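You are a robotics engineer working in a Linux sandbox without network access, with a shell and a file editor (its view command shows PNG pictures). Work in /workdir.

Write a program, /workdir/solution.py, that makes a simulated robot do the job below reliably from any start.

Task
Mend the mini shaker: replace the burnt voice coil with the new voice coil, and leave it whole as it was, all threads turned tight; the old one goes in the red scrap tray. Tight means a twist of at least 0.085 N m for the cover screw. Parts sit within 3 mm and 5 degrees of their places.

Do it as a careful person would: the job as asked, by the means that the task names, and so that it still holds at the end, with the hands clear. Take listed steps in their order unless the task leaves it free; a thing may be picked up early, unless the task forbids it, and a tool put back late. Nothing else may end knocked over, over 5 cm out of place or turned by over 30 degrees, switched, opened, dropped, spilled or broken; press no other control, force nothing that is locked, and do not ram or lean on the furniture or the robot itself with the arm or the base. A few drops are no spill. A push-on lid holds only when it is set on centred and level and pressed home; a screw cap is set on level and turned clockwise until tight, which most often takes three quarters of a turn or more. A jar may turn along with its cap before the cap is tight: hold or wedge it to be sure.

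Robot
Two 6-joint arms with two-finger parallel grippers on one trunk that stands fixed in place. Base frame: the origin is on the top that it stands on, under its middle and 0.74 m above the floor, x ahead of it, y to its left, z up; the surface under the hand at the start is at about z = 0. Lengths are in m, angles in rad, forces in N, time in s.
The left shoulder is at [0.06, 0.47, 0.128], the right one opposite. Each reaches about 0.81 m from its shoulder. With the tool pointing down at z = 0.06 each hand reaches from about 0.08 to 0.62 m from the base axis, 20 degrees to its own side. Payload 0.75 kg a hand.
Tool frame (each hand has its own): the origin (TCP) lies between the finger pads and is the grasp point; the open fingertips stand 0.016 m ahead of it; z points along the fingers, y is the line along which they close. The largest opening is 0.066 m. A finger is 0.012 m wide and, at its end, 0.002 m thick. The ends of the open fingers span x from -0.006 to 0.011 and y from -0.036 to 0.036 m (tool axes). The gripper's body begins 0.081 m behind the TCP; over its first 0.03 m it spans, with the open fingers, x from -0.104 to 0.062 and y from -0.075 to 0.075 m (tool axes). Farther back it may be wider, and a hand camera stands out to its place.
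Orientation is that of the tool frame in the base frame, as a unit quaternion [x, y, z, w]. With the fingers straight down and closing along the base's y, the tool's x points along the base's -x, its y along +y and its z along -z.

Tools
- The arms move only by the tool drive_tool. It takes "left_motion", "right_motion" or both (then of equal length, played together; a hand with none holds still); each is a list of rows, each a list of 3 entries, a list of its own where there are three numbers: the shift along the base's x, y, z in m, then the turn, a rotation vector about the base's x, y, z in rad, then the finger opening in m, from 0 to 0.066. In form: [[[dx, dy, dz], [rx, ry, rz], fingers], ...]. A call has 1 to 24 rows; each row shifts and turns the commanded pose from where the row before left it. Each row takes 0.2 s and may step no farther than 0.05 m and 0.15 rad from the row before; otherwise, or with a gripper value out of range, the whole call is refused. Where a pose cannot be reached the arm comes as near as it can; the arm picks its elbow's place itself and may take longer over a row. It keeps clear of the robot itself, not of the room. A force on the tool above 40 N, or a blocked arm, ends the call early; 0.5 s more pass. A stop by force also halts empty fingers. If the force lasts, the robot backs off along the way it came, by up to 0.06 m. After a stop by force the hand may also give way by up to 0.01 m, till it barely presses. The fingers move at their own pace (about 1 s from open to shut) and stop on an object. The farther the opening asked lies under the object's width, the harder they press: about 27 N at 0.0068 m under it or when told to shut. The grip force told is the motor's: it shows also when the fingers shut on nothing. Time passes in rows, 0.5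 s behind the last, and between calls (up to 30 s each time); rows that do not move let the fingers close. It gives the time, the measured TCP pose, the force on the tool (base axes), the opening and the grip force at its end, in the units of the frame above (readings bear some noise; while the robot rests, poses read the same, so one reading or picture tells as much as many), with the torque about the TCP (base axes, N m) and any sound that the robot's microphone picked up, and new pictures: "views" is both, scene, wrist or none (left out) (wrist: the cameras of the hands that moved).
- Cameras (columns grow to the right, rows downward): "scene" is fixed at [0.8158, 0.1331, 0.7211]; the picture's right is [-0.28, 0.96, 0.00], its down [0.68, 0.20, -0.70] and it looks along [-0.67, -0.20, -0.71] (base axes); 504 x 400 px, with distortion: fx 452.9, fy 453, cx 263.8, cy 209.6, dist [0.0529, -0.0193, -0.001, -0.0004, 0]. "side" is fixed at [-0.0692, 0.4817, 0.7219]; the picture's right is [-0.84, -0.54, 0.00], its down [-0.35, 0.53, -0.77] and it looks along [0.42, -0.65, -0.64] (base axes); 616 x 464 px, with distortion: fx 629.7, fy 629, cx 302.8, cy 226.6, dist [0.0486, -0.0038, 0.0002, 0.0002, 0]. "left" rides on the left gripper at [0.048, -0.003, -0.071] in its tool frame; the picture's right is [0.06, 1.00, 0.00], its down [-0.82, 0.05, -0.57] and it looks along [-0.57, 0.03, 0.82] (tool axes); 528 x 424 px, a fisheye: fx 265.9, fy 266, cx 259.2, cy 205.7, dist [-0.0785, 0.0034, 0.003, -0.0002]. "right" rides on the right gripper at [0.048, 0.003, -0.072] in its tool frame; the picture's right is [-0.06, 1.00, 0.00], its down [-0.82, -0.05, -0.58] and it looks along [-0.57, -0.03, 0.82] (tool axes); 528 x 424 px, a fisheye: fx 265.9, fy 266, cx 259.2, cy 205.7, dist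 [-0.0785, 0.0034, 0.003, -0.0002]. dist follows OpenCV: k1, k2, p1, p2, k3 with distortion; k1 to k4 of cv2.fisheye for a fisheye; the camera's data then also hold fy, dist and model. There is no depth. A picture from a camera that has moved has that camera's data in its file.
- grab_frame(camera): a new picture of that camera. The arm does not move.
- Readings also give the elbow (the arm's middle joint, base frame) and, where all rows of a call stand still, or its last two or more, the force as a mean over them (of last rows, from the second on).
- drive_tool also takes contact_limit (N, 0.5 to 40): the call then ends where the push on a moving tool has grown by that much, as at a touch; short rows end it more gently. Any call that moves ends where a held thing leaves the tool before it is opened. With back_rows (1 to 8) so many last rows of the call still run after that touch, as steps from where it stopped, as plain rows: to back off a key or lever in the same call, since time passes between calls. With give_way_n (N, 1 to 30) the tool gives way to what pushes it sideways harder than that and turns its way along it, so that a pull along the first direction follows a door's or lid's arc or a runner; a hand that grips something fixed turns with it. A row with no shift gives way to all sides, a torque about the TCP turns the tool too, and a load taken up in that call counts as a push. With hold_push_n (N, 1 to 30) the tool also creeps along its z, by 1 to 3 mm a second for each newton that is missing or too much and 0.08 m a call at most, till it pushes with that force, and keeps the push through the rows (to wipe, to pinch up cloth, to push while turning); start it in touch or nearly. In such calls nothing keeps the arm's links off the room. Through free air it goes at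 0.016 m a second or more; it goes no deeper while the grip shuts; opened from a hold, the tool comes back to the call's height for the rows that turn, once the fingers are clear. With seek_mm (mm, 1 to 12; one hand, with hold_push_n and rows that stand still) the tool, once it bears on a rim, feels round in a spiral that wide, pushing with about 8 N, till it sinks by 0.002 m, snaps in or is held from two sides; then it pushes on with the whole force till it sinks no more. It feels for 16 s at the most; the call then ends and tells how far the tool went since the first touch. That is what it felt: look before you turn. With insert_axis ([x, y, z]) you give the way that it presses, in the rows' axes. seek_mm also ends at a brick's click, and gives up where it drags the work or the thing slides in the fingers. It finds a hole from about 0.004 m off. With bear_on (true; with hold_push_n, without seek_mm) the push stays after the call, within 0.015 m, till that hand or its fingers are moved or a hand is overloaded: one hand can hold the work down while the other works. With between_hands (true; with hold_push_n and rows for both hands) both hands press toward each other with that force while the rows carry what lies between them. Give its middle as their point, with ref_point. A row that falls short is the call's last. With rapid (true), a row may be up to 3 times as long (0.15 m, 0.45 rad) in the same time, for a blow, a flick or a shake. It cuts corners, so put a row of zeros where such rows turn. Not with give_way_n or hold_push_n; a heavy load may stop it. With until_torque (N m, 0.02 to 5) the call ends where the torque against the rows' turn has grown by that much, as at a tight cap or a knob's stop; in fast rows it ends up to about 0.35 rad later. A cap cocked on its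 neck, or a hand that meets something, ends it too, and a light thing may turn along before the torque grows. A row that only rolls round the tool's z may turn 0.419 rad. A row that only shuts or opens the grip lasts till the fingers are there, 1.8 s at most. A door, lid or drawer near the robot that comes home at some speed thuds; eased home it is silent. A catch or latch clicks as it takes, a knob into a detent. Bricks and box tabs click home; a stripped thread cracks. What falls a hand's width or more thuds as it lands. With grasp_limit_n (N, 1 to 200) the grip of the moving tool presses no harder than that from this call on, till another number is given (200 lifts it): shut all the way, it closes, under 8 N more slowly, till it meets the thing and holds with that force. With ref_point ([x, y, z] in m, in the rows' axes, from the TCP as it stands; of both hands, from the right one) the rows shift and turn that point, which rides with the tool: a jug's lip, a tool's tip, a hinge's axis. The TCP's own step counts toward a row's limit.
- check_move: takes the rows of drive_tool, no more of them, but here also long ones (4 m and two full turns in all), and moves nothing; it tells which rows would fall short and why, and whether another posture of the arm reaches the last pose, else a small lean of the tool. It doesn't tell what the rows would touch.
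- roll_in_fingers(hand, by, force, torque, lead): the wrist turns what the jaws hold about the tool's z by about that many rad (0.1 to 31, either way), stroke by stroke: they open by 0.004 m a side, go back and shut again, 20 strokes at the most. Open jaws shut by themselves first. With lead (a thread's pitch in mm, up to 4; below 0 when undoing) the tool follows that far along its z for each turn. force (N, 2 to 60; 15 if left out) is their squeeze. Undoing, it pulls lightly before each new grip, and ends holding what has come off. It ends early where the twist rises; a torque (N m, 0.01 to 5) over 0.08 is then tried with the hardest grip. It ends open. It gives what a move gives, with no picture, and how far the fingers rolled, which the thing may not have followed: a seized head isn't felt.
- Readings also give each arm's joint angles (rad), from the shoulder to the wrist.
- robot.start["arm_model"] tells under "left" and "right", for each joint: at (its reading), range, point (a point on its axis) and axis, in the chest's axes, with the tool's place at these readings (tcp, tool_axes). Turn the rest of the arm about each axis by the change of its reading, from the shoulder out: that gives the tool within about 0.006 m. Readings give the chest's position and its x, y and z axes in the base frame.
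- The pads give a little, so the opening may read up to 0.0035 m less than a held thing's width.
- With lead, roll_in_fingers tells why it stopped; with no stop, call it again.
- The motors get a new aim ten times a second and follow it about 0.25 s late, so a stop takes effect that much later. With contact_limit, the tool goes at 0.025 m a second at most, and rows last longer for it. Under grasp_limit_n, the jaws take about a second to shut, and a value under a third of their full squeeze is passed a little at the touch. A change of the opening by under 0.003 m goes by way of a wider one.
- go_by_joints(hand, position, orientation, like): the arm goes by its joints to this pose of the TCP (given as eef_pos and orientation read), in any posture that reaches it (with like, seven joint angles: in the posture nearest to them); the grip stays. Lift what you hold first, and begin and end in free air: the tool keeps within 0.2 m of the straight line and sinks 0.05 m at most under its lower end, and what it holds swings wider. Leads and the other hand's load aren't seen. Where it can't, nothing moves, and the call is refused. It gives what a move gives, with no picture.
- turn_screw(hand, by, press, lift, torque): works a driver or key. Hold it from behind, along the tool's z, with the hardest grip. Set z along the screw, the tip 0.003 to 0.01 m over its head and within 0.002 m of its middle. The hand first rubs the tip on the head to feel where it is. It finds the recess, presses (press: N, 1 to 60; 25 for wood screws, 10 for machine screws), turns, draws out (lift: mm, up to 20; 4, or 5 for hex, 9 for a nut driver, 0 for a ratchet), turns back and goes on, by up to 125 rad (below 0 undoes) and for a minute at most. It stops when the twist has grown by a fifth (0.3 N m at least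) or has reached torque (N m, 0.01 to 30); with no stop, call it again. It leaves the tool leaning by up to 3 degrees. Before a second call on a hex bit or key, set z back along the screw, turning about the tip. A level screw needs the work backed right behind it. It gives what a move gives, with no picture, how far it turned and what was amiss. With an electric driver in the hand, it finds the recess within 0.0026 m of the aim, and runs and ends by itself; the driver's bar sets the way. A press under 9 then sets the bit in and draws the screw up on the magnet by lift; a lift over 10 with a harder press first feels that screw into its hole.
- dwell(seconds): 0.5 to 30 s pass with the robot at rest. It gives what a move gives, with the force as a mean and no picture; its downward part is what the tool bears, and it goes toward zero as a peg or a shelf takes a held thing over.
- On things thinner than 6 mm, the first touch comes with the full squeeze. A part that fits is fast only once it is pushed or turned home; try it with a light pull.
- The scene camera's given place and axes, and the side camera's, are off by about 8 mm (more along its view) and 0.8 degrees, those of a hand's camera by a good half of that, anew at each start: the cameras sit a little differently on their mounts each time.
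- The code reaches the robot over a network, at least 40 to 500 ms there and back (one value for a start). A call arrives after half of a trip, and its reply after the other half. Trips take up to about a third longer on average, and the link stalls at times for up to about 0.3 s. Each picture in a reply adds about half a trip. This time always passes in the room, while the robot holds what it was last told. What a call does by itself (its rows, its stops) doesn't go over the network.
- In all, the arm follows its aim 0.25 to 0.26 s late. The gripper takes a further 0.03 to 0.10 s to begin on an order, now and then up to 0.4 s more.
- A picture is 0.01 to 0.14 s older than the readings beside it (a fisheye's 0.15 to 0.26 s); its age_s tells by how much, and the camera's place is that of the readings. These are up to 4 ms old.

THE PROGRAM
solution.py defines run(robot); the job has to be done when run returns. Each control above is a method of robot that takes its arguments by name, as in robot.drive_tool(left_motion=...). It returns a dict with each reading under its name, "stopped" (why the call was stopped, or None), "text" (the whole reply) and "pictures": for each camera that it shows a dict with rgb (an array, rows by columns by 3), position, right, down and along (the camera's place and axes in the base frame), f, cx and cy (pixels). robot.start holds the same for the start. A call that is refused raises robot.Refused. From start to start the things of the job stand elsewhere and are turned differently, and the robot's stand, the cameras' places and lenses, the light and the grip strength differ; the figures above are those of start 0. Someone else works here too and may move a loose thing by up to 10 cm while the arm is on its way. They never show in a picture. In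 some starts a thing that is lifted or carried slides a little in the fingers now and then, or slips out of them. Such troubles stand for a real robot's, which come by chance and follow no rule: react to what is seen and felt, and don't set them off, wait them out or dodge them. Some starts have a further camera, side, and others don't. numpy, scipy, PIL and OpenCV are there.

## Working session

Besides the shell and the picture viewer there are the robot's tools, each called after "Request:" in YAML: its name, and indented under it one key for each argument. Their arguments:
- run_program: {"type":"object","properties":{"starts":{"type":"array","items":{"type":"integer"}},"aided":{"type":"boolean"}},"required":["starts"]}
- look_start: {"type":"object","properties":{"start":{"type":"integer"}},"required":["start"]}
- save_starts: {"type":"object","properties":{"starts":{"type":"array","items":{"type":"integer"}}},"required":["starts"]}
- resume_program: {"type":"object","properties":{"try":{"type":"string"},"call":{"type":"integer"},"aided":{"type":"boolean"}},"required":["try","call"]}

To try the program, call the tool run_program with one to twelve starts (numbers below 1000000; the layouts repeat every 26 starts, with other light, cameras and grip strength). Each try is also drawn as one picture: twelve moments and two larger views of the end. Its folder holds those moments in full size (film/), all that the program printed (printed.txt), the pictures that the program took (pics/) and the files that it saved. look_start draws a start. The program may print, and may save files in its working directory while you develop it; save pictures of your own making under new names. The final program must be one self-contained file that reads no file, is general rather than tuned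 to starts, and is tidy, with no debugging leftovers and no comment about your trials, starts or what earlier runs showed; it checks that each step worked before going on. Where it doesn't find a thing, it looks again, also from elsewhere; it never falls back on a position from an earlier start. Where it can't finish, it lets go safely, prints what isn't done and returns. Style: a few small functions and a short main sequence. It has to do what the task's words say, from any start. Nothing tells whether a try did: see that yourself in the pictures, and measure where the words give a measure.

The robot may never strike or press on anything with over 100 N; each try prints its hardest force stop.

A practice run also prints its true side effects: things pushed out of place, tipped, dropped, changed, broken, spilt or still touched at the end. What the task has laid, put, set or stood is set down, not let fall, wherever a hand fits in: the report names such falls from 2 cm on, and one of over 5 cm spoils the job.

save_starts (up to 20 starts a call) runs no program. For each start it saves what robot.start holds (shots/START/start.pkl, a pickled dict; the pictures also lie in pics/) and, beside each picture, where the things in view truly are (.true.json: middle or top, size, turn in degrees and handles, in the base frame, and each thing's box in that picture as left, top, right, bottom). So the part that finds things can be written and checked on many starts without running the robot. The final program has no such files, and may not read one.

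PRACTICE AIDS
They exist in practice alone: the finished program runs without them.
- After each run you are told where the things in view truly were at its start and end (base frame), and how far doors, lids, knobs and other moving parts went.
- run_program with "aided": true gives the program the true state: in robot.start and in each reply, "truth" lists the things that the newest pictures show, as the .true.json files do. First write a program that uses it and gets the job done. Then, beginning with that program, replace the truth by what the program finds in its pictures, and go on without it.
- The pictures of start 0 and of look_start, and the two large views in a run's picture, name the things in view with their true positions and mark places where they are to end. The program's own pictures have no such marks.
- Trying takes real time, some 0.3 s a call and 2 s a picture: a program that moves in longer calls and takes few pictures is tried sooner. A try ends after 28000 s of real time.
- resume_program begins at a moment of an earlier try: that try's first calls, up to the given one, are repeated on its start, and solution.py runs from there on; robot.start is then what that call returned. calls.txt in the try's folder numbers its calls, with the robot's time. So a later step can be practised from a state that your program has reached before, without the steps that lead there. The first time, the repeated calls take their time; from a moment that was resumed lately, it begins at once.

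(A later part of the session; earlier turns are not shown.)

View /workdir/tmp/m.png

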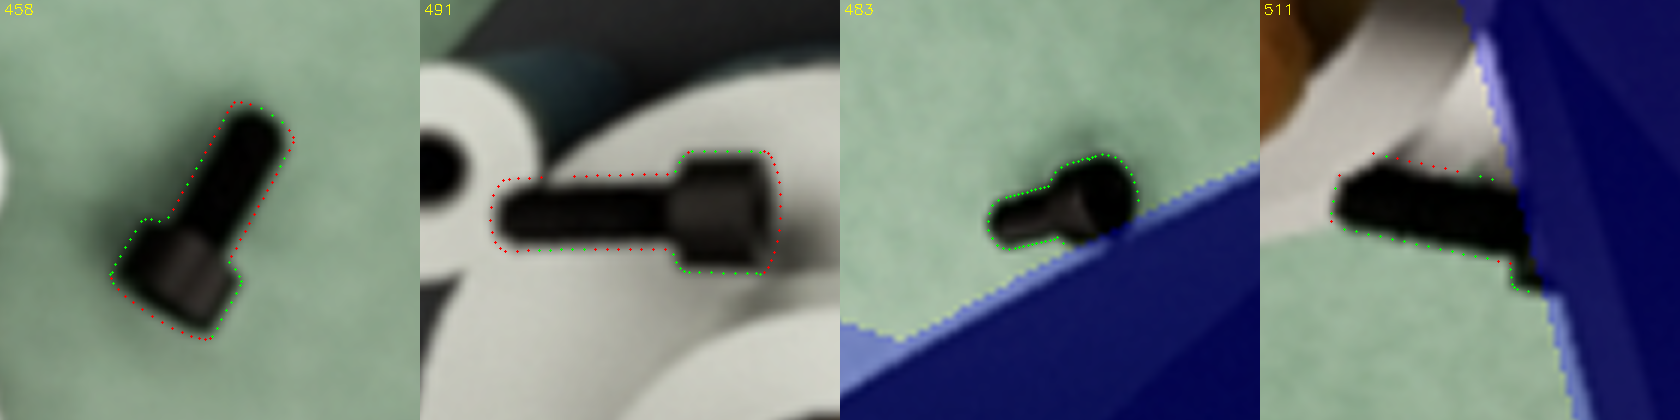

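```bash
cd /workdir && wc -l src/*.py && ls
```

```text
  227 src/bench.py
  261 src/carry.py
  120 src/dev.py
  262 src/hand.py
  122 src/kin.py
   50 src/main.py
  182 src/models.py
  214 src/screws.py
   10 src/t1.py
   17 src/t2.py
   15 src/t3.py
   22 src/t4.py
   27 src/t5.py
   34 src/t6.py
   13 src/t7.py
  259 src/vis.py
 1835 total
__pycache__
b.sh
bo.sh
old
old2
old3
pics
runs
shots
solution.py
src
start0
tmp
```

```bash
cd /workdir && cat src/models.py src/bench.py
```

```text
# ---------------------------------------------------------------- the things of the job

WHITE, PALE, BLACK, VOID = (.85, .85, .85), (.45, .5, .45), (.19, .18, .19), (.05, .05, .05)
SLATE, NAVY, STEEL, GREY = (.3, .36, .43), (.11, .16, .18), (.78, .76, .74), (.48, .5, .5)
BRASS, DULL_BRASS, COPPER, DULL_COPPER = (.8, .63, .23), (.47, .34, .08), (.86, .58, .24), (.42, .22, .05)
BURNT, SOOT, RED = (.2, .15, .13), (.1, .08, .06), (.62, .26, .22)
ORANGE, DULL_ORANGE, WOOD, DULL_WOOD = (.75, .38, .15), (.5, .22, .07), (.88, .8, .58), (.6, .52, .33)
THERE, FOUND, SURE = 0.45, 0.6, 0.7  # the share of a thing's edges that must show in its place, near that, and anywhere else
SCREW_X, DOWEL_Y, SIDES = 0.044, 0.041, (1, -1)
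DECK, HEAD_TOP, KEY_TIP, TAPER = 0.075, 0.0805, 0.008, 0.002  # heights of the cover's flat, a screw's head and the key's tip

# The shaker's parts are modelled where they sit in it: z from the bench up, x along the line of the screws.
BODY = [Slab(0, 0, 0.0601, 0.0601, 0, 0.0083, (BLACK, BLACK)),
        Drum(0, 0, 0.036, 0.008, 0.062, (SLATE, NAVY, VOID), 0.018),
        Drum(0, 0, 0.0362, 0.062, 0.067, (STEEL, NAVY, SOOT), 0.0307),
        Drum(0, 0, 0.0181, 0.008, 0.043, (VOID, VOID)), Drum(0, 0, 0.0108, 0.043, 0.058, (STEEL, VOID))]
BODY += [Drum(s * SCREW_X, 0, 0.0085, 0.008, 0.067, (SLATE, NAVY, VOID), 0.003) for s in SIDES]
BODY += [Drum(s * SCREW_X, 0, 0.0031, 0.008, 0.06, (VOID, VOID)) for s in SIDES]
BODY += [Drum(0, s * DOWEL_Y, 0.007, 0.047, 0.067, (SLATE, NAVY)) for s in SIDES]
COVER = [Drum(0, 0, 0.0361, 0.067, 0.075, (WHITE, PALE, BLACK), 0.0113),
         Drum(0, 0, 0.018, 0.075, 0.091, (WHITE, WHITE, BLACK), 0.0113)]
COVER += [Drum(s * SCREW_X, 0, 0.00925, 0.067, 0.075, (WHITE, PALE)) for s in SIDES]
COVER += [Drum(0, s * DOWEL_Y, 0.0071, 0.067, 0.073, (WHITE, PALE)) for s in SIDES]
SCREW = [Drum(0, 0, 0.0048, 0.075, HEAD_TOP, (VOID, VOID)), Drum(0, 0, 0.003, 0.06, 0.075, (VOID, VOID))]
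RING = [Drum(0, 0, 0.0291, 0.062, 0.0668, (BRASS, DULL_BRASS, DULL_BRASS), 0.0239),
        Drum(0, 0, 0.0101, 0.062, 0.0823, (BRASS, DULL_BRASS, SOOT), 0.0067)]
RING += [Slab(0.017, 0, 0.0075, 0.003, 0.062, 0.0665, (BRASS, DULL_BRASS), k * np.pi / 3) for k in range(6)]
TRAY = [Slab(0, 0, 0.069, 0.054, 0, 0.004, (RED, RED))]
TRAY += [Slab(s * 0.0675, 0, 0.0025, 0.055, 0, 0.03, (RED, RED)) for s in SIDES]
TRAY += [Slab(0, s * 0.0525, 0.07, 0.0025, 0, 0.03, (RED, RED)) for s in SIDES]
KEY = [Bar(0.1008, (0.036, 0.008, 0.0092), 0.0056, ORANGE), Drum(0, 0, 0.0069, 0.073, 0.097, (ORANGE, DULL_ORANGE)),
       Drum(0, 0, 0.0026, KEY_TIP + TAPER, 0.09, (VOID, VOID))]
HOLDER = [Drum(0, 0, 0.012, 0.008, 0.04, (WOOD, DULL_WOOD, SOOT), 0.0034), Drum(0, 0, 0.0035, 0.008, 0.02, (SOOT, SOOT)),
          Backdrop(0, 0, 0.035, 0, 0.008, (GREY, GREY))]


def coil_shape(light, dull, stem):
    return [Drum(0, 0, 0.0162, 0.045, 0.058, (light, dull)), Drum(0, 0, 0.0145, 0.043, 0.05, (dull, dull)),
            Drum(0, 0, 0.0145, 0.05, 0.0625, (light, light)), Drum(0, 0, 0.0059, 0.0625, 0.1035, (light, stem))]


def warm(least, most):
    """A test for the strong colours between two hues, where 0 is red and 1 is yellow."""
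    def test(rgb):
        red, green, blue = np.moveaxis(rgb, -1, 0)
        hue = (green - blue) / np.maximum(red - blue, 1e-3)
        return (hue > least) & (hue < most) & (red - blue > 0.25 * (red + blue + 0.1))
    return test


def wooden(rgb):
    red, green, blue = np.moveaxis(rgb, -1, 0)
    return (red - blue > 0.07 * (red + blue + 0.1)) & (green > 0.45 * blue + 0.55 * red) & (green < 1.03 * red)


def dark(rgb):
    return (rgb.max(-1) < 0.45) & (rgb[..., 0] < rgb[..., 1] + 0.1)


def white(rgb):
    return (rgb.min(-1) > 0.62) & (rgb[..., 1] < 1.07 * np.maximum(rgb[..., 0], rgb[..., 2]))


class Placed:
    """A frame that rides on its carrier: a hand, a thing, or (None) the bench."""

    def __init__(self, local=None, carrier=None):
        self.local, self.carrier = local, carrier

    @property
    def at(self):
        if self.local is None or self.carrier is None:
            return self.local
        return None if self.carrier.at is None else self.carrier.at @ self.local

    def on(self, carrier):
        """Its frame within that of the carrier, if it rides on that; else None."""
        if self is carrier:
            return np.eye(4)
        if self.carrier is carrier:
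            return self.local
        below = self.carrier.on(carrier) if isinstance(self.carrier, Placed) else None
        return None if below is None else below @ self.local

    def set(self, frame, carrier=None):
        local = frame if carrier is None else inv(carrier.at) @ frame
        self.local, self.carrier = pose(local[:3, 3], rot(rotvec(local))), carrier


class Thing(Placed):
    """foot and top are heights in its model; it looks the same after a turn by period (0: after any turn).

    The fingers take it at the height pinch, where it is width wide. It meets its seat at gate above its place there.
    """

    def __init__(self, name, solids, colour, foot, top, period=0.0, pinch=0.0, width=0.0, gate=0.0):
        super().__init__()
        self.name, self.solids, self.fallen, self.colour, self.period = name, solids, solids, colour, period
        self.foot, self.top, self.middle = foot, top, (foot + top) / 2
        self.pinch, self.width, self.opening, self.gate = pinch, width, width + min(width, 0.018), gate
        self.skin = np.vstack([solid.edges(UP, 0.004)[0] for solid in solids])
        self.radius = np.hypot(*self.skin[:, :2].T).max()
        self.standing = self.resting(0.0)
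        self.stances = [upright(UP * level, yaw) @ self.standing for level in ([0, foot, foot + gate] if gate else [0])
                        for yaw in np.arange(0, max(period - 0.01, 0.01), np.pi / 12)]

    def resting(self, tilt):
        """Its pose at that tilt, on the bench and with its middle over the origin."""
        frame = pose(turn=rot([0, tilt, 0])) @ pose(-UP * self.middle)
        return raised(frame, -self.bottom(frame))

    def may_lie(self, tilt, *levels):
        self.lying = self.resting(tilt)
        self.stances += [upright(UP * level, yaw) @ self.lying for level in levels for yaw in np.arange(24) * np.pi / 12]
        return self

    def bottom(self, frame):
        """The height of its lowest point, at frame."""
        return apply(frame, self.skin)[:, 2].min()

    def point(self, height=None):
        """The point of its axis at that height, or its middle."""
        return apply(self.at, UP * (self.middle if height is None else height))

    @property
    def stance(self):
        return self.lying if lies(self.at) else self.standing


def tilt_of(frame):
    return np.arccos(np.clip(frame[2, 2], -1, 1))


def lies(frame):
    return tilt_of(frame) > 1


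def voice_coil(name, light, dull, colour):
    coil = Thing(name, coil_shape(light, dull, dull), colour, 0.043, 0.103, pinch=0.085, width=0.0107, gate=0.0165)
    coil.fallen, coil.opening = coil_shape(light, dull, light), 0.029
    return coil.may_lie(1.795, 0)


def cover_screw():
    return Thing("cover screw", SCREW, dark, 0.06, HEAD_TOP, pinch=0.0775, width=0.0087, gate=0.009).may_lie(1.45, 0, DECK)


def patches(view, colour, others):
    """The convex outlines of the patches of a colour that the other things don't account for, singly and in close groups."""
    mask, hulls = colour(cv2.blur(view.rgb, (3, 3))) & ~view.hidden, {}
    known = np.zeros_like(mask)
    known[mask] = colour(trace(others, view.rays(np.argwhere(mask)[:, ::-1]))[1])
    mask &= ~ndimage.binary_dilation(known, iterations=2)
    for spread in (1, 7):
        labels = ndimage.label(ndimage.binary_dilation(mask, iterations=spread))[0] * mask
        for label, pixels in ndimage.value_indices(labels, ignore_value=0).items():
            hull = cv2.convexHull(np.float32(pixels[::-1]).T.copy())
            if cv2.contourArea(hull) > 40:
                hulls[hull.tobytes()] = hull
    return hulls.values()


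def guesses(view, thing, others):
    """Poses in which the thing, in one of its stances, would just cover a patch of its colour; the best first."""
    skin = np.vstack([solid.edges(UP, 0.006)[0] for solid in thing.solids if thing.colour(np.array(solid.tones[0]))])
    found = []

    def middle(hull):
        moments = cv2.moments(hull)
        return view.on_level(np.array([moments["m10"], moments["m01"]]) / max(moments["m00"], 1), level)

    for patch, stance in product(patches(view, thing.colour, others), thing.stances):
        level = apply(stance, skin)[:, 2].mean()
        frame = pose(middle(patch) * [1, 1, 0]) @ stance
        for _ in range(3):
            drawn = cv2.convexHull(np.float32(view.project(apply(frame, skin))))
            frame = pose(middle(patch) - middle(drawn)) @ frame
        common = cv2.intersectConvexConvex(patch, drawn)[0]
        found.append((common / (cv2.contourArea(patch) + cv2.contourArea(drawn) - common), frame))
    return [frame for overlap, frame in sorted(found, key=lambda entry: -entry[0]) if overlap > 0.55]


# ---------------------------------------------------------------- finding things and getting about

ROUGH = np.array([0.012, 0.012, 0.012, 0.06, 0.06, 0.15])  # how far off a pose may be before a picture is fitted
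FRESH = np.array([0.005, 0.005, 0.005, 0.02, 0.02, 0.08])
CLOSE = np.array([0.0015, 0.0015, 0.0007, 0.003, 0.003, 0.02])
LEVEL = CLOSE * [1, 1, 0.1, 0.3, 0.3, 1]
SLID = np.array([0.004, 0.0007, 0.003, 0.02, 0.06, 0.03])  # likewise, in the fingers and in the tool's axes
SLANTED = np.array([0.005, 0.005, 0.005, 0.12, 0.12, 0.12])  # likewise, for a thing that doesn't stand upright
OVER = 0.124  # higher than anything on the bench
LEVELS = np.array([0.0, 0.008, DECK])  # of the mat, the spares board and the cover
BACK = 0.45  # beyond this, the bench is left alone
LOOKOUTS = [(0.2, 0.4), (0.2, 0.13), (0.29, 0.1), (0.37, 0.13), (0.36, 0.34)]  # for the left hand; the first is also its rest
GROUND = np.moveaxis(np.mgrid[0.05:0.6:0.005, -0.6:0.6:0.005, 0:1][..., 0], 0, -1)
POST = np.vstack([Drum(0, 0, 0.09, low, low + 0.02, None).edges(UP, 0.01)[0] for low in np.arange(4) * 0.04])


def vantage(hand, point, distance, swing=0.0, pitch=0.0):
    """A tool pose from which the hand's camera has the point in plain view."""
    back = hand.mount[:3, 3] + max(distance, OVER + 0.089 - point[2]) * np.array([-0.26, 0, 0.966])
    return hand.leaning(hanging(point, hand.heading(point) + swing, pitch) @ pose(-back), point)


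def lookout(hand, x, y, height=0.25):
    return hanging([x, y * np.sign(hand.chain.shoulder[1]), height])


def bare_mat(view):
    """For each cell of GROUND: 1 if it shows as bare mat, -1 if as something else, 0 if not at all."""
    pixels = view.project(GROUND)
    shade = view.sample(pixels, cv2.blur(view.rgb, (4, 4))) / MAT
    plain = (shade.max(-1) < 1.13 * shade.min(-1)) & (shade[..., 1] > np.maximum(0.97 * shade.mean(-1), 0.45))
    return np.where(plain, 1, -1) * (view.shows(pixels) & (view.sample(pixels, view.glare.astype(np.float32)) < 0.5))


class Bench:
    """The two hands, and what they have seen of the things."""

    def __init__(self, robot):
        self.right, self.left = self.hands = [Hand(robot, side) for side in ("right", "left")]
        self.shaker = Thing("shaker", BODY, dark, 0.0, 0.076, np.pi)
        self.cover = Thing("cover", COVER, white, 0.067, 0.091, np.pi, pinch=0.0855, width=0.0355, gate=0.0153)
        self.ring = Thing("flexure ring", RING, warm(0.62, 0.95), 0.062, 0.0823, np.pi / 3, 0.077, 0.0181, gate=0.041)
        self.old_coil = voice_coil("burnt coil", BURNT, SOOT, dark)
        self.new_coil = voice_coil("new coil", COPPER, DULL_COPPER, warm(0.15, 0.9))
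        self.tray = Thing("scrap tray", TRAY, warm(-0.3, 0.2), 0.0, 0.03, np.pi)
        self.key = Thing("hex key", KEY, warm(0.2, 0.6), 0.0, 0.11, np.pi, pinch=0.1005, width=0.0148, gate=0.032)
        self.key.stances = [upright(UP * level, yaw) for level in (0, HEAD_TOP - 0.004 - KEY_TIP) for yaw in np.arange(12) * np.pi / 12]
        self.holder = Thing("key's holder", HOLDER, wooden, 0.0, 0.04)
        self.screws = [cover_screw() for _ in SIDES]
        for part in (self.cover, self.ring, self.old_coil):
            part.local, part.carrier = np.eye(4), self.shaker
        for screw, side in zip(self.screws, SIDES):
            screw.local, screw.carrier = pose([side * SCREW_X, 0, 0]), self.cover
        self.holder.local, self.holder.carrier = np.eye(4), self.key
        self.things = [self.shaker, self.cover, self.ring, self.old_coil, self.new_coil, self.tray, self.key,
                       self.holder] + self.screws
        self.fixtures = np.vstack([GROUND.reshape(-1, 3) - 0.002 * UP, POST * [0.7, 0.7, 1]]
                                  + [POST + hand.chain.shoulder * [1, 1, 0] for hand in self.hands])
        self.busy, self.bare = None, None

    def fit(self, view, thing, frame, spread, axes=np.eye(3)):
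        """The thing's pose near frame as the picture has it, and the share of its edges that show there."""
        camera, solids, riders, others = inv(view.frame), thing.fallen if lies(frame) else thing.solids, [], []
        for other in self.things:
            if other is self.cover and other.carrier is thing:
                solids = solids + other.solids
            elif other.on(thing) is not None:
                riders += [(other.solids, other.on(thing))] * (other is not thing)
            elif other.at is not None:
                others.append((other.solids, camera @ other.at))
        slanted = frame[2, 2] < 0.9 and thing.carrier is None
        centre = inv(frame) @ pose(apply(frame, UP * thing.middle), axes)
        fitted, share = fit_pose(view, solids, camera @ frame, np.maximum(spread, SLANTED * slanted), centre, riders, others)
        frame = view.frame @ fitted
        sight, drops = apply(frame, UP * thing.middle) - view.frame[:3, 3], LEVELS - thing.bottom(frame)
        drop = min(drops, key=abs)
        return pose(sight / sight[2] * drop) @ frame if slanted and (drops[0] > 0 or abs(drop) < 0.006) else frame, share

    def track(self, view, thing, spread=FRESH, axes=np.eye(3), sunk=0.0):
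        """Whether the thing shows about where it was, or sunk by so much; if so, its pose is put right."""
        frame, share = self.fit(view, thing, raised(thing.at, -sunk), spread, axes)
        found = share > (THERE if np.linalg.norm(apply(frame, UP * thing.middle) - thing.point()) < 0.003 else FOUND)
        if found:
            thing.set(frame, thing.carrier)
        return found

    def spot(self, view, thing, spread=FRESH):
        """Whether the thing shows anywhere in the picture; if so, its pose is put right."""
        others = [(other.solids, inv(view.frame) @ other.at) for other in self.around(thing)]
        frames = islice((frame for frame in guesses(view, thing, others) if self.plausible(view, thing, frame, others)), 6)
        frame, share = max((self.fit(view, thing, frame, spread) for frame in frames), key=lambda fit: fit[1], default=(None, 0))
        if share > FOUND / 2:
            frame, share = self.fit(view, thing, frame, spread)
        if share > SURE:
            if thing.period and thing.at is not None:
                frame = frame @ upright((0, 0, 0), thing.period * round((yaw_of(thing.at) - yaw_of(frame)) / thing.period))
            thing.set(frame)
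        return share > SURE

    def plausible(self, view, thing, frame, others):
        """Whether the thing, at frame, would rest on the working part of the bench or on the shaker, and in plain view."""
        point, seen = apply(frame, UP * thing.middle), apply(inv(view.frame) @ frame, thing.skin)
        return 0.03 < point[0] < 0.52 and abs(point[1]) < 0.6 and min(hand.distance(point) for hand in self.hands) > 0.14 \
            and (thing.bottom(frame) < 0.02 or np.hypot(*(point - self.shaker.point())[:2]) < 0.055) \
            and unit(view.frame[:3, 3] - point)[2] > 0.6 and view.shows(view.pixels(seen)).mean() > 0.75 \
            and np.mean(trace(others, unit(seen))[0] > np.linalg.norm(seen, axis=1) - 0.002) > 0.5

    def around(self, carrier):
        """The things of known place that neither are the carrier nor ride on it."""
        return [thing for thing in self.things if thing.at is not None and thing.on(carrier) is None]

    def held(self, hand):
        return next((thing for thing in self.things if thing.carrier is hand), None)

    def clear(self, tool, opening, taken):
        """Whether a gripper at that pose keeps off everything but the thing that it takes.

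        Its body also has to keep well over whatever lies on the mat, the more so towards the bench's back.
        """
        litter = GROUND[~self.bare]
        litter = np.vstack([litter + 0.012 * UP, litter + np.outer(np.maximum(litter[:, 0] - BACK, 0.03), UP)])
        points = np.vstack([apply(thing.at, thing.skin) for thing in self.around(taken)] + [self.fixtures])
        x, y, z = np.vstack([apply(inv(tool), points), (far := apply(inv(tool), litter))[far[:, 2] < -0.055]]).T
        least, most, thick = (np.interp(-z, GIRTH[:, 0], column) for column in GIRTH.T[1:])
        beyond = np.abs(y) - opening / 2
        return not np.any((z < 0.018) & (z > -0.15) & (x > least - 0.003) & (x < most + 0.003) & (beyond < thick + 0.003)
                          & ((beyond > -0.012) | (z < -0.05)))

    def go(self, hand, target, grip=None):
        """Takes the hand to target, over whatever stands in the way and with the other hand at rest."""
        if self.busy not in (None, hand):
            self.rest(self.busy)
        self.busy = hand
        if target is None:
            raise Trouble(f"a place is out of the {hand.side} hand's reach")
        step = gap(target, hand.at)
        if np.hypot(*step[:2]) > 0.012 or np.linalg.norm(step[3:]) > 0.2:
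            height = self.headroom(hand, target)
            for frame, opening in ((hand.at, None), (target, grip)):
                if frame[2, 3] < height - 0.003:
                    hand.move(hand.leaning(raised(frame, height - frame[2, 3])), grip=opening, wiggle=False)
        hand.move(target, grip=grip)

    def rest(self, hand):
        self.busy = hand
        self.go(hand, lookout(hand, *LOOKOUTS[0]))
        self.busy = None

    def headroom(self, hand, target):
        """How high the tool has to pass on its way to target."""
        held = self.held(hand)
        bulk = BULK if held is None else np.vstack([BULK, apply(held.local, held.skin)])
        hang = -(bulk @ np.c_[hand.at[2, :3], target[2, :3]]).min()
        if held is None:
            return OVER + hang
        way, top = np.linspace(hand.at[:2, 3], target[:2, 3], 20), 0.04
        sweep = 0.1 + 0.15 * max(abs(hand.at[2, 0]), abs(target[2, 0]))
        for thing in self.around(hand):
            if np.linalg.norm(way - thing.point()[:2], axis=1).min() < thing.radius + sweep:
                top = max(top, thing.point(thing.top)[2])
        return top + 0.02 + hang

    def views(self, hands, heights=(0.25, 0.14)):
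        """Pictures from each lookout of these hands in turn."""
        for height, hand, place in product(heights, hands, LOOKOUTS):
            if height > 0.2 or not self.held(hand):
                self.go(hand, lookout(hand, *place, height), None if self.held(hand) else WIDE)
                yield hand.look()

    def nearest(self, thing):
        """The hands, the one nearest to the thing first."""
        return self.hands if thing.at is None else sorted(self.hands, key=lambda hand: hand.distance(thing.point()))

    def seek(self, thing, views):
        """Goes through the pictures till one shows the thing."""
        if not any(self.spot(view, thing) for view in views):
            raise Trouble(f"the {thing.name} can't be found")

    def inspect(self, thing, hand):
        """A close picture that shows the thing where it was, or near there; None if there is none."""
        for swing in (0.0, 0.9, -0.9, 0.0):
            self.go(hand, vantage(hand, thing.point(thing.top), 0.12 + thing.radius / 2, swing), WIDE)
            view = hand.look()
            if self.track(view, thing):
                return view
            self.spot(view, thing)
        return None

    def find(self, thing, hand=None):
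        """Gives a good picture of the thing, seeking it over the bench if it isn't where it was."""
        lookouts = self.views(self.nearest(thing))
        while thing.at is None or not (close := self.inspect(thing, hand or self.nearest(thing)[0])):
            self.seek(thing, lookouts)
        return close

    def survey(self):
        """Looks over the whole bench, for the loose things and for bare mat."""
        votes, missing = 0, [self.key, self.tray, self.new_coil]
        for view in self.views(self.hands, [0.25]):
            votes += bare_mat(view)
            missing = [thing for thing in missing if not self.spot(view, thing)]
        self.bare = (votes > 0) & (GROUND[..., 0] < BACK)

    def wake(self):
        """Finds the shaker, and each hand's own errors from pictures of it."""
        for hand in self.hands:
            hand.jump(hand.joints_for(lookout(hand, *LOOKOUTS[0])))
        if not any(self.spot(view, self.shaker, ROUGH) for view in self.views(self.hands)):
            raise Trouble("the shaker can't be found")
        anchor = None
        for hand in self.nearest(self.shaker):
            anchor = self.calibrate(hand, anchor)

    def calibrate(self, hand, anchor):
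        sightings = []
        for stand in [(0.25, 0, 0), (0.26, 0, 0.5), (0.19, 1.2, 0), (0.19, -1.2, 0), (0.16, 0, 0)] * 2:
            self.go(hand, vantage(hand, self.shaker.point(0.07), *stand), WIDE)
            view = hand.look()
            if (sightings and self.track(view, self.shaker, 2 * FRESH)) or self.spot(view, self.shaker, ROUGH):
                sightings.append((hand.q, inv(view.frame) @ self.shaker.at))
                self.shaker.set(hand.calibrate(sightings, anchor))
            if len(sightings) == 5:
                hand.mounts = None
                return self.shaker.at
        raise Trouble(f"the {hand.side} hand's camera can't make out the shaker")
```

```bash
cd /workdir && cat src/carry.py src/main.py
```

```text
# ---------------------------------------------------------------- carrying

LIFT, HOVER = 0.052, 0.035  # straight up by these, any part is clear of its seat, and the fingers of any part
FACET = np.pi / 4  # the fingers sit firmest on the cover's boss and the ring's hub at multiples of this from their axes
SWINGS = FACET * np.array([0, 1, -1, 2, -2, 3, -3, 4])
PITCHES = np.arange(7, -5, -1) / 10
SPIRAL = [np.zeros(3)] * 2 + [rot(UP * 2.4 * k) @ [0.0005 * np.sqrt(k), 0, 0] for k in range(2, 10)]


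def bearing(frame):
    """The yaw of a thing at frame; of a lying one, the way that its foot points."""
    return np.arctan2(-frame[1, 2], -frame[0, 2]) if lies(frame) else yaw_of(frame)


def gripping(thing, frame, swing, pitch):
    """The tool's pose in which the fingers have the thing at frame, turned by swing from its bearing."""
    tool = hanging(apply(frame, UP * thing.pinch), bearing(frame) + swing, pitch) @ pose(-PAD)
    return raised(tool, max(thing.bottom(frame) - apply(tool, FINGER)[:, 2].min(), 0))


def workable(bench, hand, thing, tool, stretch=STRETCH):
    """Whether the hand can come down to that pose, with its fingers open for the thing."""
    return -0.95 < -tool[2, 0] < 0.7 and hand.reaches(tool, stretch=stretch) and hand.reaches(raised(tool, LIFT)) \
        and bench.clear(raised(tool, 0.004), thing.opening, thing)


def grasps(hand, thing, frame):
    """The swings at which the fingers fit the thing at frame, the handiest first."""
    if lies(frame):
        return 0.0, np.pi
    swing = hand.heading(frame[:3, 3]) - yaw_of(frame)
    return swing - (wrap(swing, FACET) if thing.period else 0.0) + SWINGS


def plan(bench, thing, start, goal, keep_yaw):
    """The hand, its swing and pitch for taking the thing from start to goal, and the thing's pose there; or None.

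    A lying thing that has to end upright is taken with the tool tipped towards its foot, and brought with it tipped back.
    """
    best = 0.7 if lies(start) and not lies(goal) else 0.0
    pitches = sorted(PITCHES, key=lambda pitch: abs(pitch - best) + (pitch < 0 and not lies(start)))
    ends = [apply(frame, UP * thing.middle) for frame in (start, goal)]
    hands = sorted(bench.hands, key=lambda hand: max(map(hand.distance, ends)))
    for (stretch, pitch), hand in product(chain(product([FIRM], pitches[:5]), product([STRETCH], pitches)), hands):
        for swing in grasps(hand, thing, start):
            tool = gripping(thing, start, swing, pitch)
            if workable(bench, hand, thing, tool, stretch):
                hold = inv(tool) @ start
                tool = goal @ inv(hold)
                for tool in [tool] if keep_yaw else [facing(tool, ends[1], yaw) for yaw in hand.heading(ends[1]) + SWINGS]:
                    if workable(bench, hand, thing, tool, stretch):
                        return hand, swing, pitch, tool @ hold
    return None


def check_hold(bench, hand):
    """Looks at how the held thing sits in the fingers. Gives that picture."""
    thing, view = bench.held(hand), hand.look()
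    for wider, sunk in ((1, 0), (3, 0), (2, 0.007), (2, 0.014)):
        if hand.width > thing.width - 0.004 and bench.track(view, thing, wider * SLID, hand.at[:3, :3], sunk):
            return view
    raise Trouble(f"the {thing.name} has slipped in the fingers")


def check_aim(bench, hand, base, spread):
    """Looks at the held thing, and at the base that it is bound for."""
    view = check_hold(bench, hand)
    if base and not bench.track(view, base, spread):
        raise Trouble(f"the {base.name} has been moved")


def pick(bench, hand, thing, tool):
    """Takes the thing and lifts it clear; tool gives the hand's pose for wherever the thing is."""
    bench.go(hand, raised(tool(), HOVER), thing.opening)
    if not bench.track(hand.look(), thing.carrier or thing):
        raise Trouble(f"the {thing.name} has been moved")
    hand.move(raised(tool(), 0.004), 0.01)
    hand.settle(hand.arched(tool(), 0.004 * lies(thing.at)), 0.001, 0.0012)
    if lies(thing.at):
        hand.lower(tool())
        hand.relax()
    if not -0.003 < hand.open_to(0.0) - thing.width < 0.005:
        raise Trouble(f"the fingers missed the {thing.name}")
    thing.set(thing.at, hand)
    thing.local[1, 3] -= apply(thing.local, UP * thing.pinch)[1]
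    taken, hand.pitch = hand.at, np.arcsin(-hand.at[2, 0])
    hand.move(raised(taken, 0.02), 0.004, free=False, wiggle=False)
    hand.move(raised(taken, LIFT), 0.01)
    check_hold(bench, hand)


def hover(bench, hand, base, aim):
    """Brings the held thing over the base, following that if it has been moved. aim gives the hand's pose."""
    for _ in range(3):
        bench.go(hand, aim())
        view = check_hold(bench, hand)
        if base is None or bench.track(view, base):
            return
        bench.seek(base, chain([view], bench.views(bench.nearest(base))))
    raise Trouble(f"the {base.name} doesn't show under the hand")


def astray(thing, place):
    """How far the thing's middle is from where it is in that place."""
    return thing.point() - apply(place.at, UP * thing.middle)


def sink(bench, thing, place):
    """Lowers the held thing onto its place. Where it is held up, it is lifted and tried a little aside.

    The key's holder shows only from some way back.
    """
    hand, base, snug = thing.carrier, place.carrier, place.carrier in (bench.shaker, bench.holder)
    aim = lambda height, aside=np.zeros(3): pose(aside + UP * height) @ place.at @ inv(thing.local)
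    shows, gate = base is not bench.holder, thing.gate if snug else 0.001
    hover(bench, hand, base, lambda: aim(LIFT) if shows else aim(gate) @ pose(-HOVER * UP))
    for aside in SPIRAL:
        hand.move(aim(gate + 0.006, aside), 0.01)
        if shows:
            check_aim(bench, hand, base, CLOSE)
        hand.settle(hand.arched(aim(gate, aside), 0.003), 0.0004 if snug else 0.002, 0.0015)
        hand.lower(aim(0, aside))
        hand.relax()
        check_aim(bench, hand, base if shows else None, CLOSE)
        gate = min(gate, left := astray(thing, place)[2])
        if left < (0.0025 if snug else 0.008):
            return
    raise Trouble(f"the {thing.name} won't go into its place")


def release(bench, hand):
    """Lets go of what is held and draws the hand back."""
    thing = bench.held(hand)
    thing.set(thing.at)
    hand.relax(thing.opening)
    hand.move(raised(hand.at, HOVER), 0.01)


def put(bench, thing, place):
    hand = thing.carrier
    sink(bench, thing, place)
    release(bench, hand)
    view = hand.look()
    if not (bench.track(view, thing) and sits(bench, view, thing, place)):
        raise Trouble(f"the {thing.name} doesn't sit right")


def sits(bench, view, thing, place):
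    """Whether the thing, just seen in that picture, is in its place; in the shaker it rides on that from now on."""
    base = place.carrier
    if np.linalg.norm(astray(thing, place)) > 0.08 or (base in (bench.shaker, bench.tray) and not bench.track(view, base)):
        return False
    miss = astray(thing, place)
    if base is not bench.shaker:
        return np.hypot(*miss[:2]) < 0.04 and abs(miss[2]) < 0.025
    if np.linalg.norm(miss) > 0.0025 or tilt_of(thing.at) > 0.06 or (thing.period and abs(gap(thing.at, place.at)[5]) > 0.06):
        return False
    thing.local, thing.carrier = place.local, base
    return True


def free_spots(bench, thing, hands):
    """Points of bare mat, with room for the thing and within reach of all these hands; the nearest first."""
    away = lambda point: np.linalg.norm(GROUND[..., :2] - point[:2], axis=-1)
    room = ndimage.distance_transform_edt(bench.bare) * 0.005
    for other in bench.around(thing):
        room = np.minimum(room, away(other.point()) - other.radius - 0.02)
    room -= max(thing.radius, 0.03)
    cost = away(thing.point()) + 4 * np.maximum(0.035 - room, 0)
    for hand in hands:
        cost += 3 * np.maximum(np.abs(away(hand.chain.shoulder) - 0.39) - 0.13, 0)
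    cost[(room < 0.005) | (np.abs(GROUND[..., :2] - [0.28, 0]) > [0.14, 0.46]).any(-1)] = np.inf
    for _ in range(30):
        if np.isfinite(cost).any():
            point = GROUND.reshape(-1, 3)[cost.argmin()]
            cost[away(point) < 0.04] = np.inf
            yield point


def set_down(bench, hand):
    """Sets what is held on bare mat by feel, the way up that it was taken."""
    thing = bench.held(hand)
    for spot, swing in product(free_spots(bench, thing, [hand]), SWINGS):
        tool = hanging(spot, hand.heading(spot) + swing, hand.pitch)
        tool = pose(spot - apply(tool @ thing.local, UP * thing.middle)) @ tool
        tool = raised(tool, -min(thing.bottom(tool @ thing.local), apply(tool, FINGER)[:, 2].min()))
        if workable(bench, hand, thing, tool):
            bench.go(hand, raised(tool, LIFT))
            hand.move(raised(tool, 0.012), 0.015)
            hand.lower(raised(tool, -0.01))
            return release(bench, hand)
    raise Trouble(f"there is no room for the {thing.name}")


def transfer(bench, thing, place, keep_yaw=False):
    """Takes the thing to its place with one hand. Gives False if neither hand can."""
    way, planned = plan(bench, thing, thing.at, place.at, keep_yaw), thing.at
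    if way is None:
        return False
    hand, swing, pitch, goal = way
    place.set(goal, place.carrier)
    for wanted in filter(None, (place.carrier, thing.carrier or thing)):
        bench.find(wanted, hand)
    if np.abs(apply(thing.at, thing.skin) - apply(planned, thing.skin)).max() > 0.015:
        raise Trouble(f"the {thing.name} has been moved")
    pick(bench, hand, thing, lambda: gripping(thing, thing.at, swing, pitch))
    put(bench, thing, place)
    return True


def park(bench, thing):
    """Sets the thing aside on the mat."""
    if not any(transfer(bench, thing, Placed(pose(spot) @ thing.stance)) for spot in free_spots(bench, thing, bench.nearest(thing)[:1])):
        raise Trouble(f"there is no room for the {thing.name}")


def lay_out(bench, thing, goal):
    """Sets the thing on the mat so that a hand can take it on to goal, even if it should shift a little."""
    hands = bench.nearest(thing)[:1] + [min(bench.hands, key=lambda hand: hand.distance(goal[:3, 3]))]
    for spot, yaw in product(free_spots(bench, thing, hands), hands[1].heading(goal[:3, 3]) + SWINGS):
        frames = [upright(spot, yaw + slip) @ thing.stance for slip in (0, 0.2, -0.2)]
        if all(plan(bench, thing, frame, goal, bool(thing.period)) for frame in frames) and transfer(bench, thing, Placed(frames[0]), True):
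            return
    raise Trouble(f"there is no room for the {thing.name}")


def take_off(bench, thing):
    """Sees to it that the part is out of the shaker and on the mat."""
    if thing.carrier is None:
        bench.find(thing)
    if thing.bottom(thing.at) > 0.02:
        park(bench, thing)


def bring(bench, thing, base, offset=(0, 0, 0)):
    """Puts the thing into its seat in the shaker, or into the tray; by way of the mat, if no hand can do so at once."""
    if base.at is None:
        bench.find(base)
    for _ in range(4):
        view = None if thing.carrier else bench.find(thing)
        place = Placed(raised(thing.stance, 0.004) if base is bench.tray else pose(offset), base)
        if (view and sits(bench, view, thing, place)) or transfer(bench, thing, place, bool(thing.period)):
            return
        lay_out(bench, thing, place.at)
    raise Trouble(f"the {thing.name} can't be brought to the {base.name}")


def recover(bench):
    """After a mishap, takes the busy hand up into free air, and has it set down any part that it still holds."""
    hand = bench.busy
    thing = bench.held(hand)
    if thing and hand.width < thing.width - 0.004:
        thing.set(thing.at)
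    if not bench.held(hand):
        hand.relax(min(hand.width + 0.01, WIDE) if hand.width > 0.003 else None)
    hand.move(hand.leaning(raised(hand.at, LIFT if hand.at[2, 3] < 0.18 else 0.0)), 0.01, free=False)
    hand.jump(hand.q + hand.sag)
    if bench.held(hand) not in (None, bench.key):
        set_down(bench, hand)


# ---------------------------------------------------------------- the job

TRIES = 8


def attempt(robot, bench, step, *things):
    """Tries a step till it has worked. Gives whether it has."""
    for tries in range(TRIES):
        try:
            if tries and bench.busy:
                recover(bench)
            step(bench, *things)
            return True
        except (Trouble, robot.Refused) as trouble:
            print(f"Trouble: {trouble}.")
    return False


def withdraw(bench):
    if bench.key.carrier:
        return_key(bench)
    if bench.busy:
        recover(bench)
        bench.rest(bench.busy)


def run(robot):
    bench = Bench(robot)
    first, second = bench.screws
    steps = [("finding the shaker", Bench.wake),
             ("looking over the bench", Bench.survey),
             ("undoing the first screw", undo, first),
             ("undoing the second screw", undo, second),
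             ("taking the cover off", take_off, bench.cover),
             ("taking the flexure ring out", take_off, bench.ring),
             ("scrapping the burnt coil", bring, bench.old_coil, bench.tray),
             ("fitting the new coil", bring, bench.new_coil, bench.shaker),
             ("fitting the flexure ring", bring, bench.ring, bench.shaker),
             ("fitting the cover", bring, bench.cover, bench.shaker),
             ("running the first screw in", run_in, first),
             ("running the second screw in", run_in, second),
             ("tightening the first screw", tighten, first),
             ("tightening the second screw", tighten, second),
             ("putting the key back", return_key)]
    while steps and attempt(robot, bench, *steps[0][1:]):
        steps.pop(0)
    attempt(robot, bench, withdraw)
    print("Not done: " + ", ".join(step[0] for step in steps) + "." if steps else "The shaker is mended.")
```

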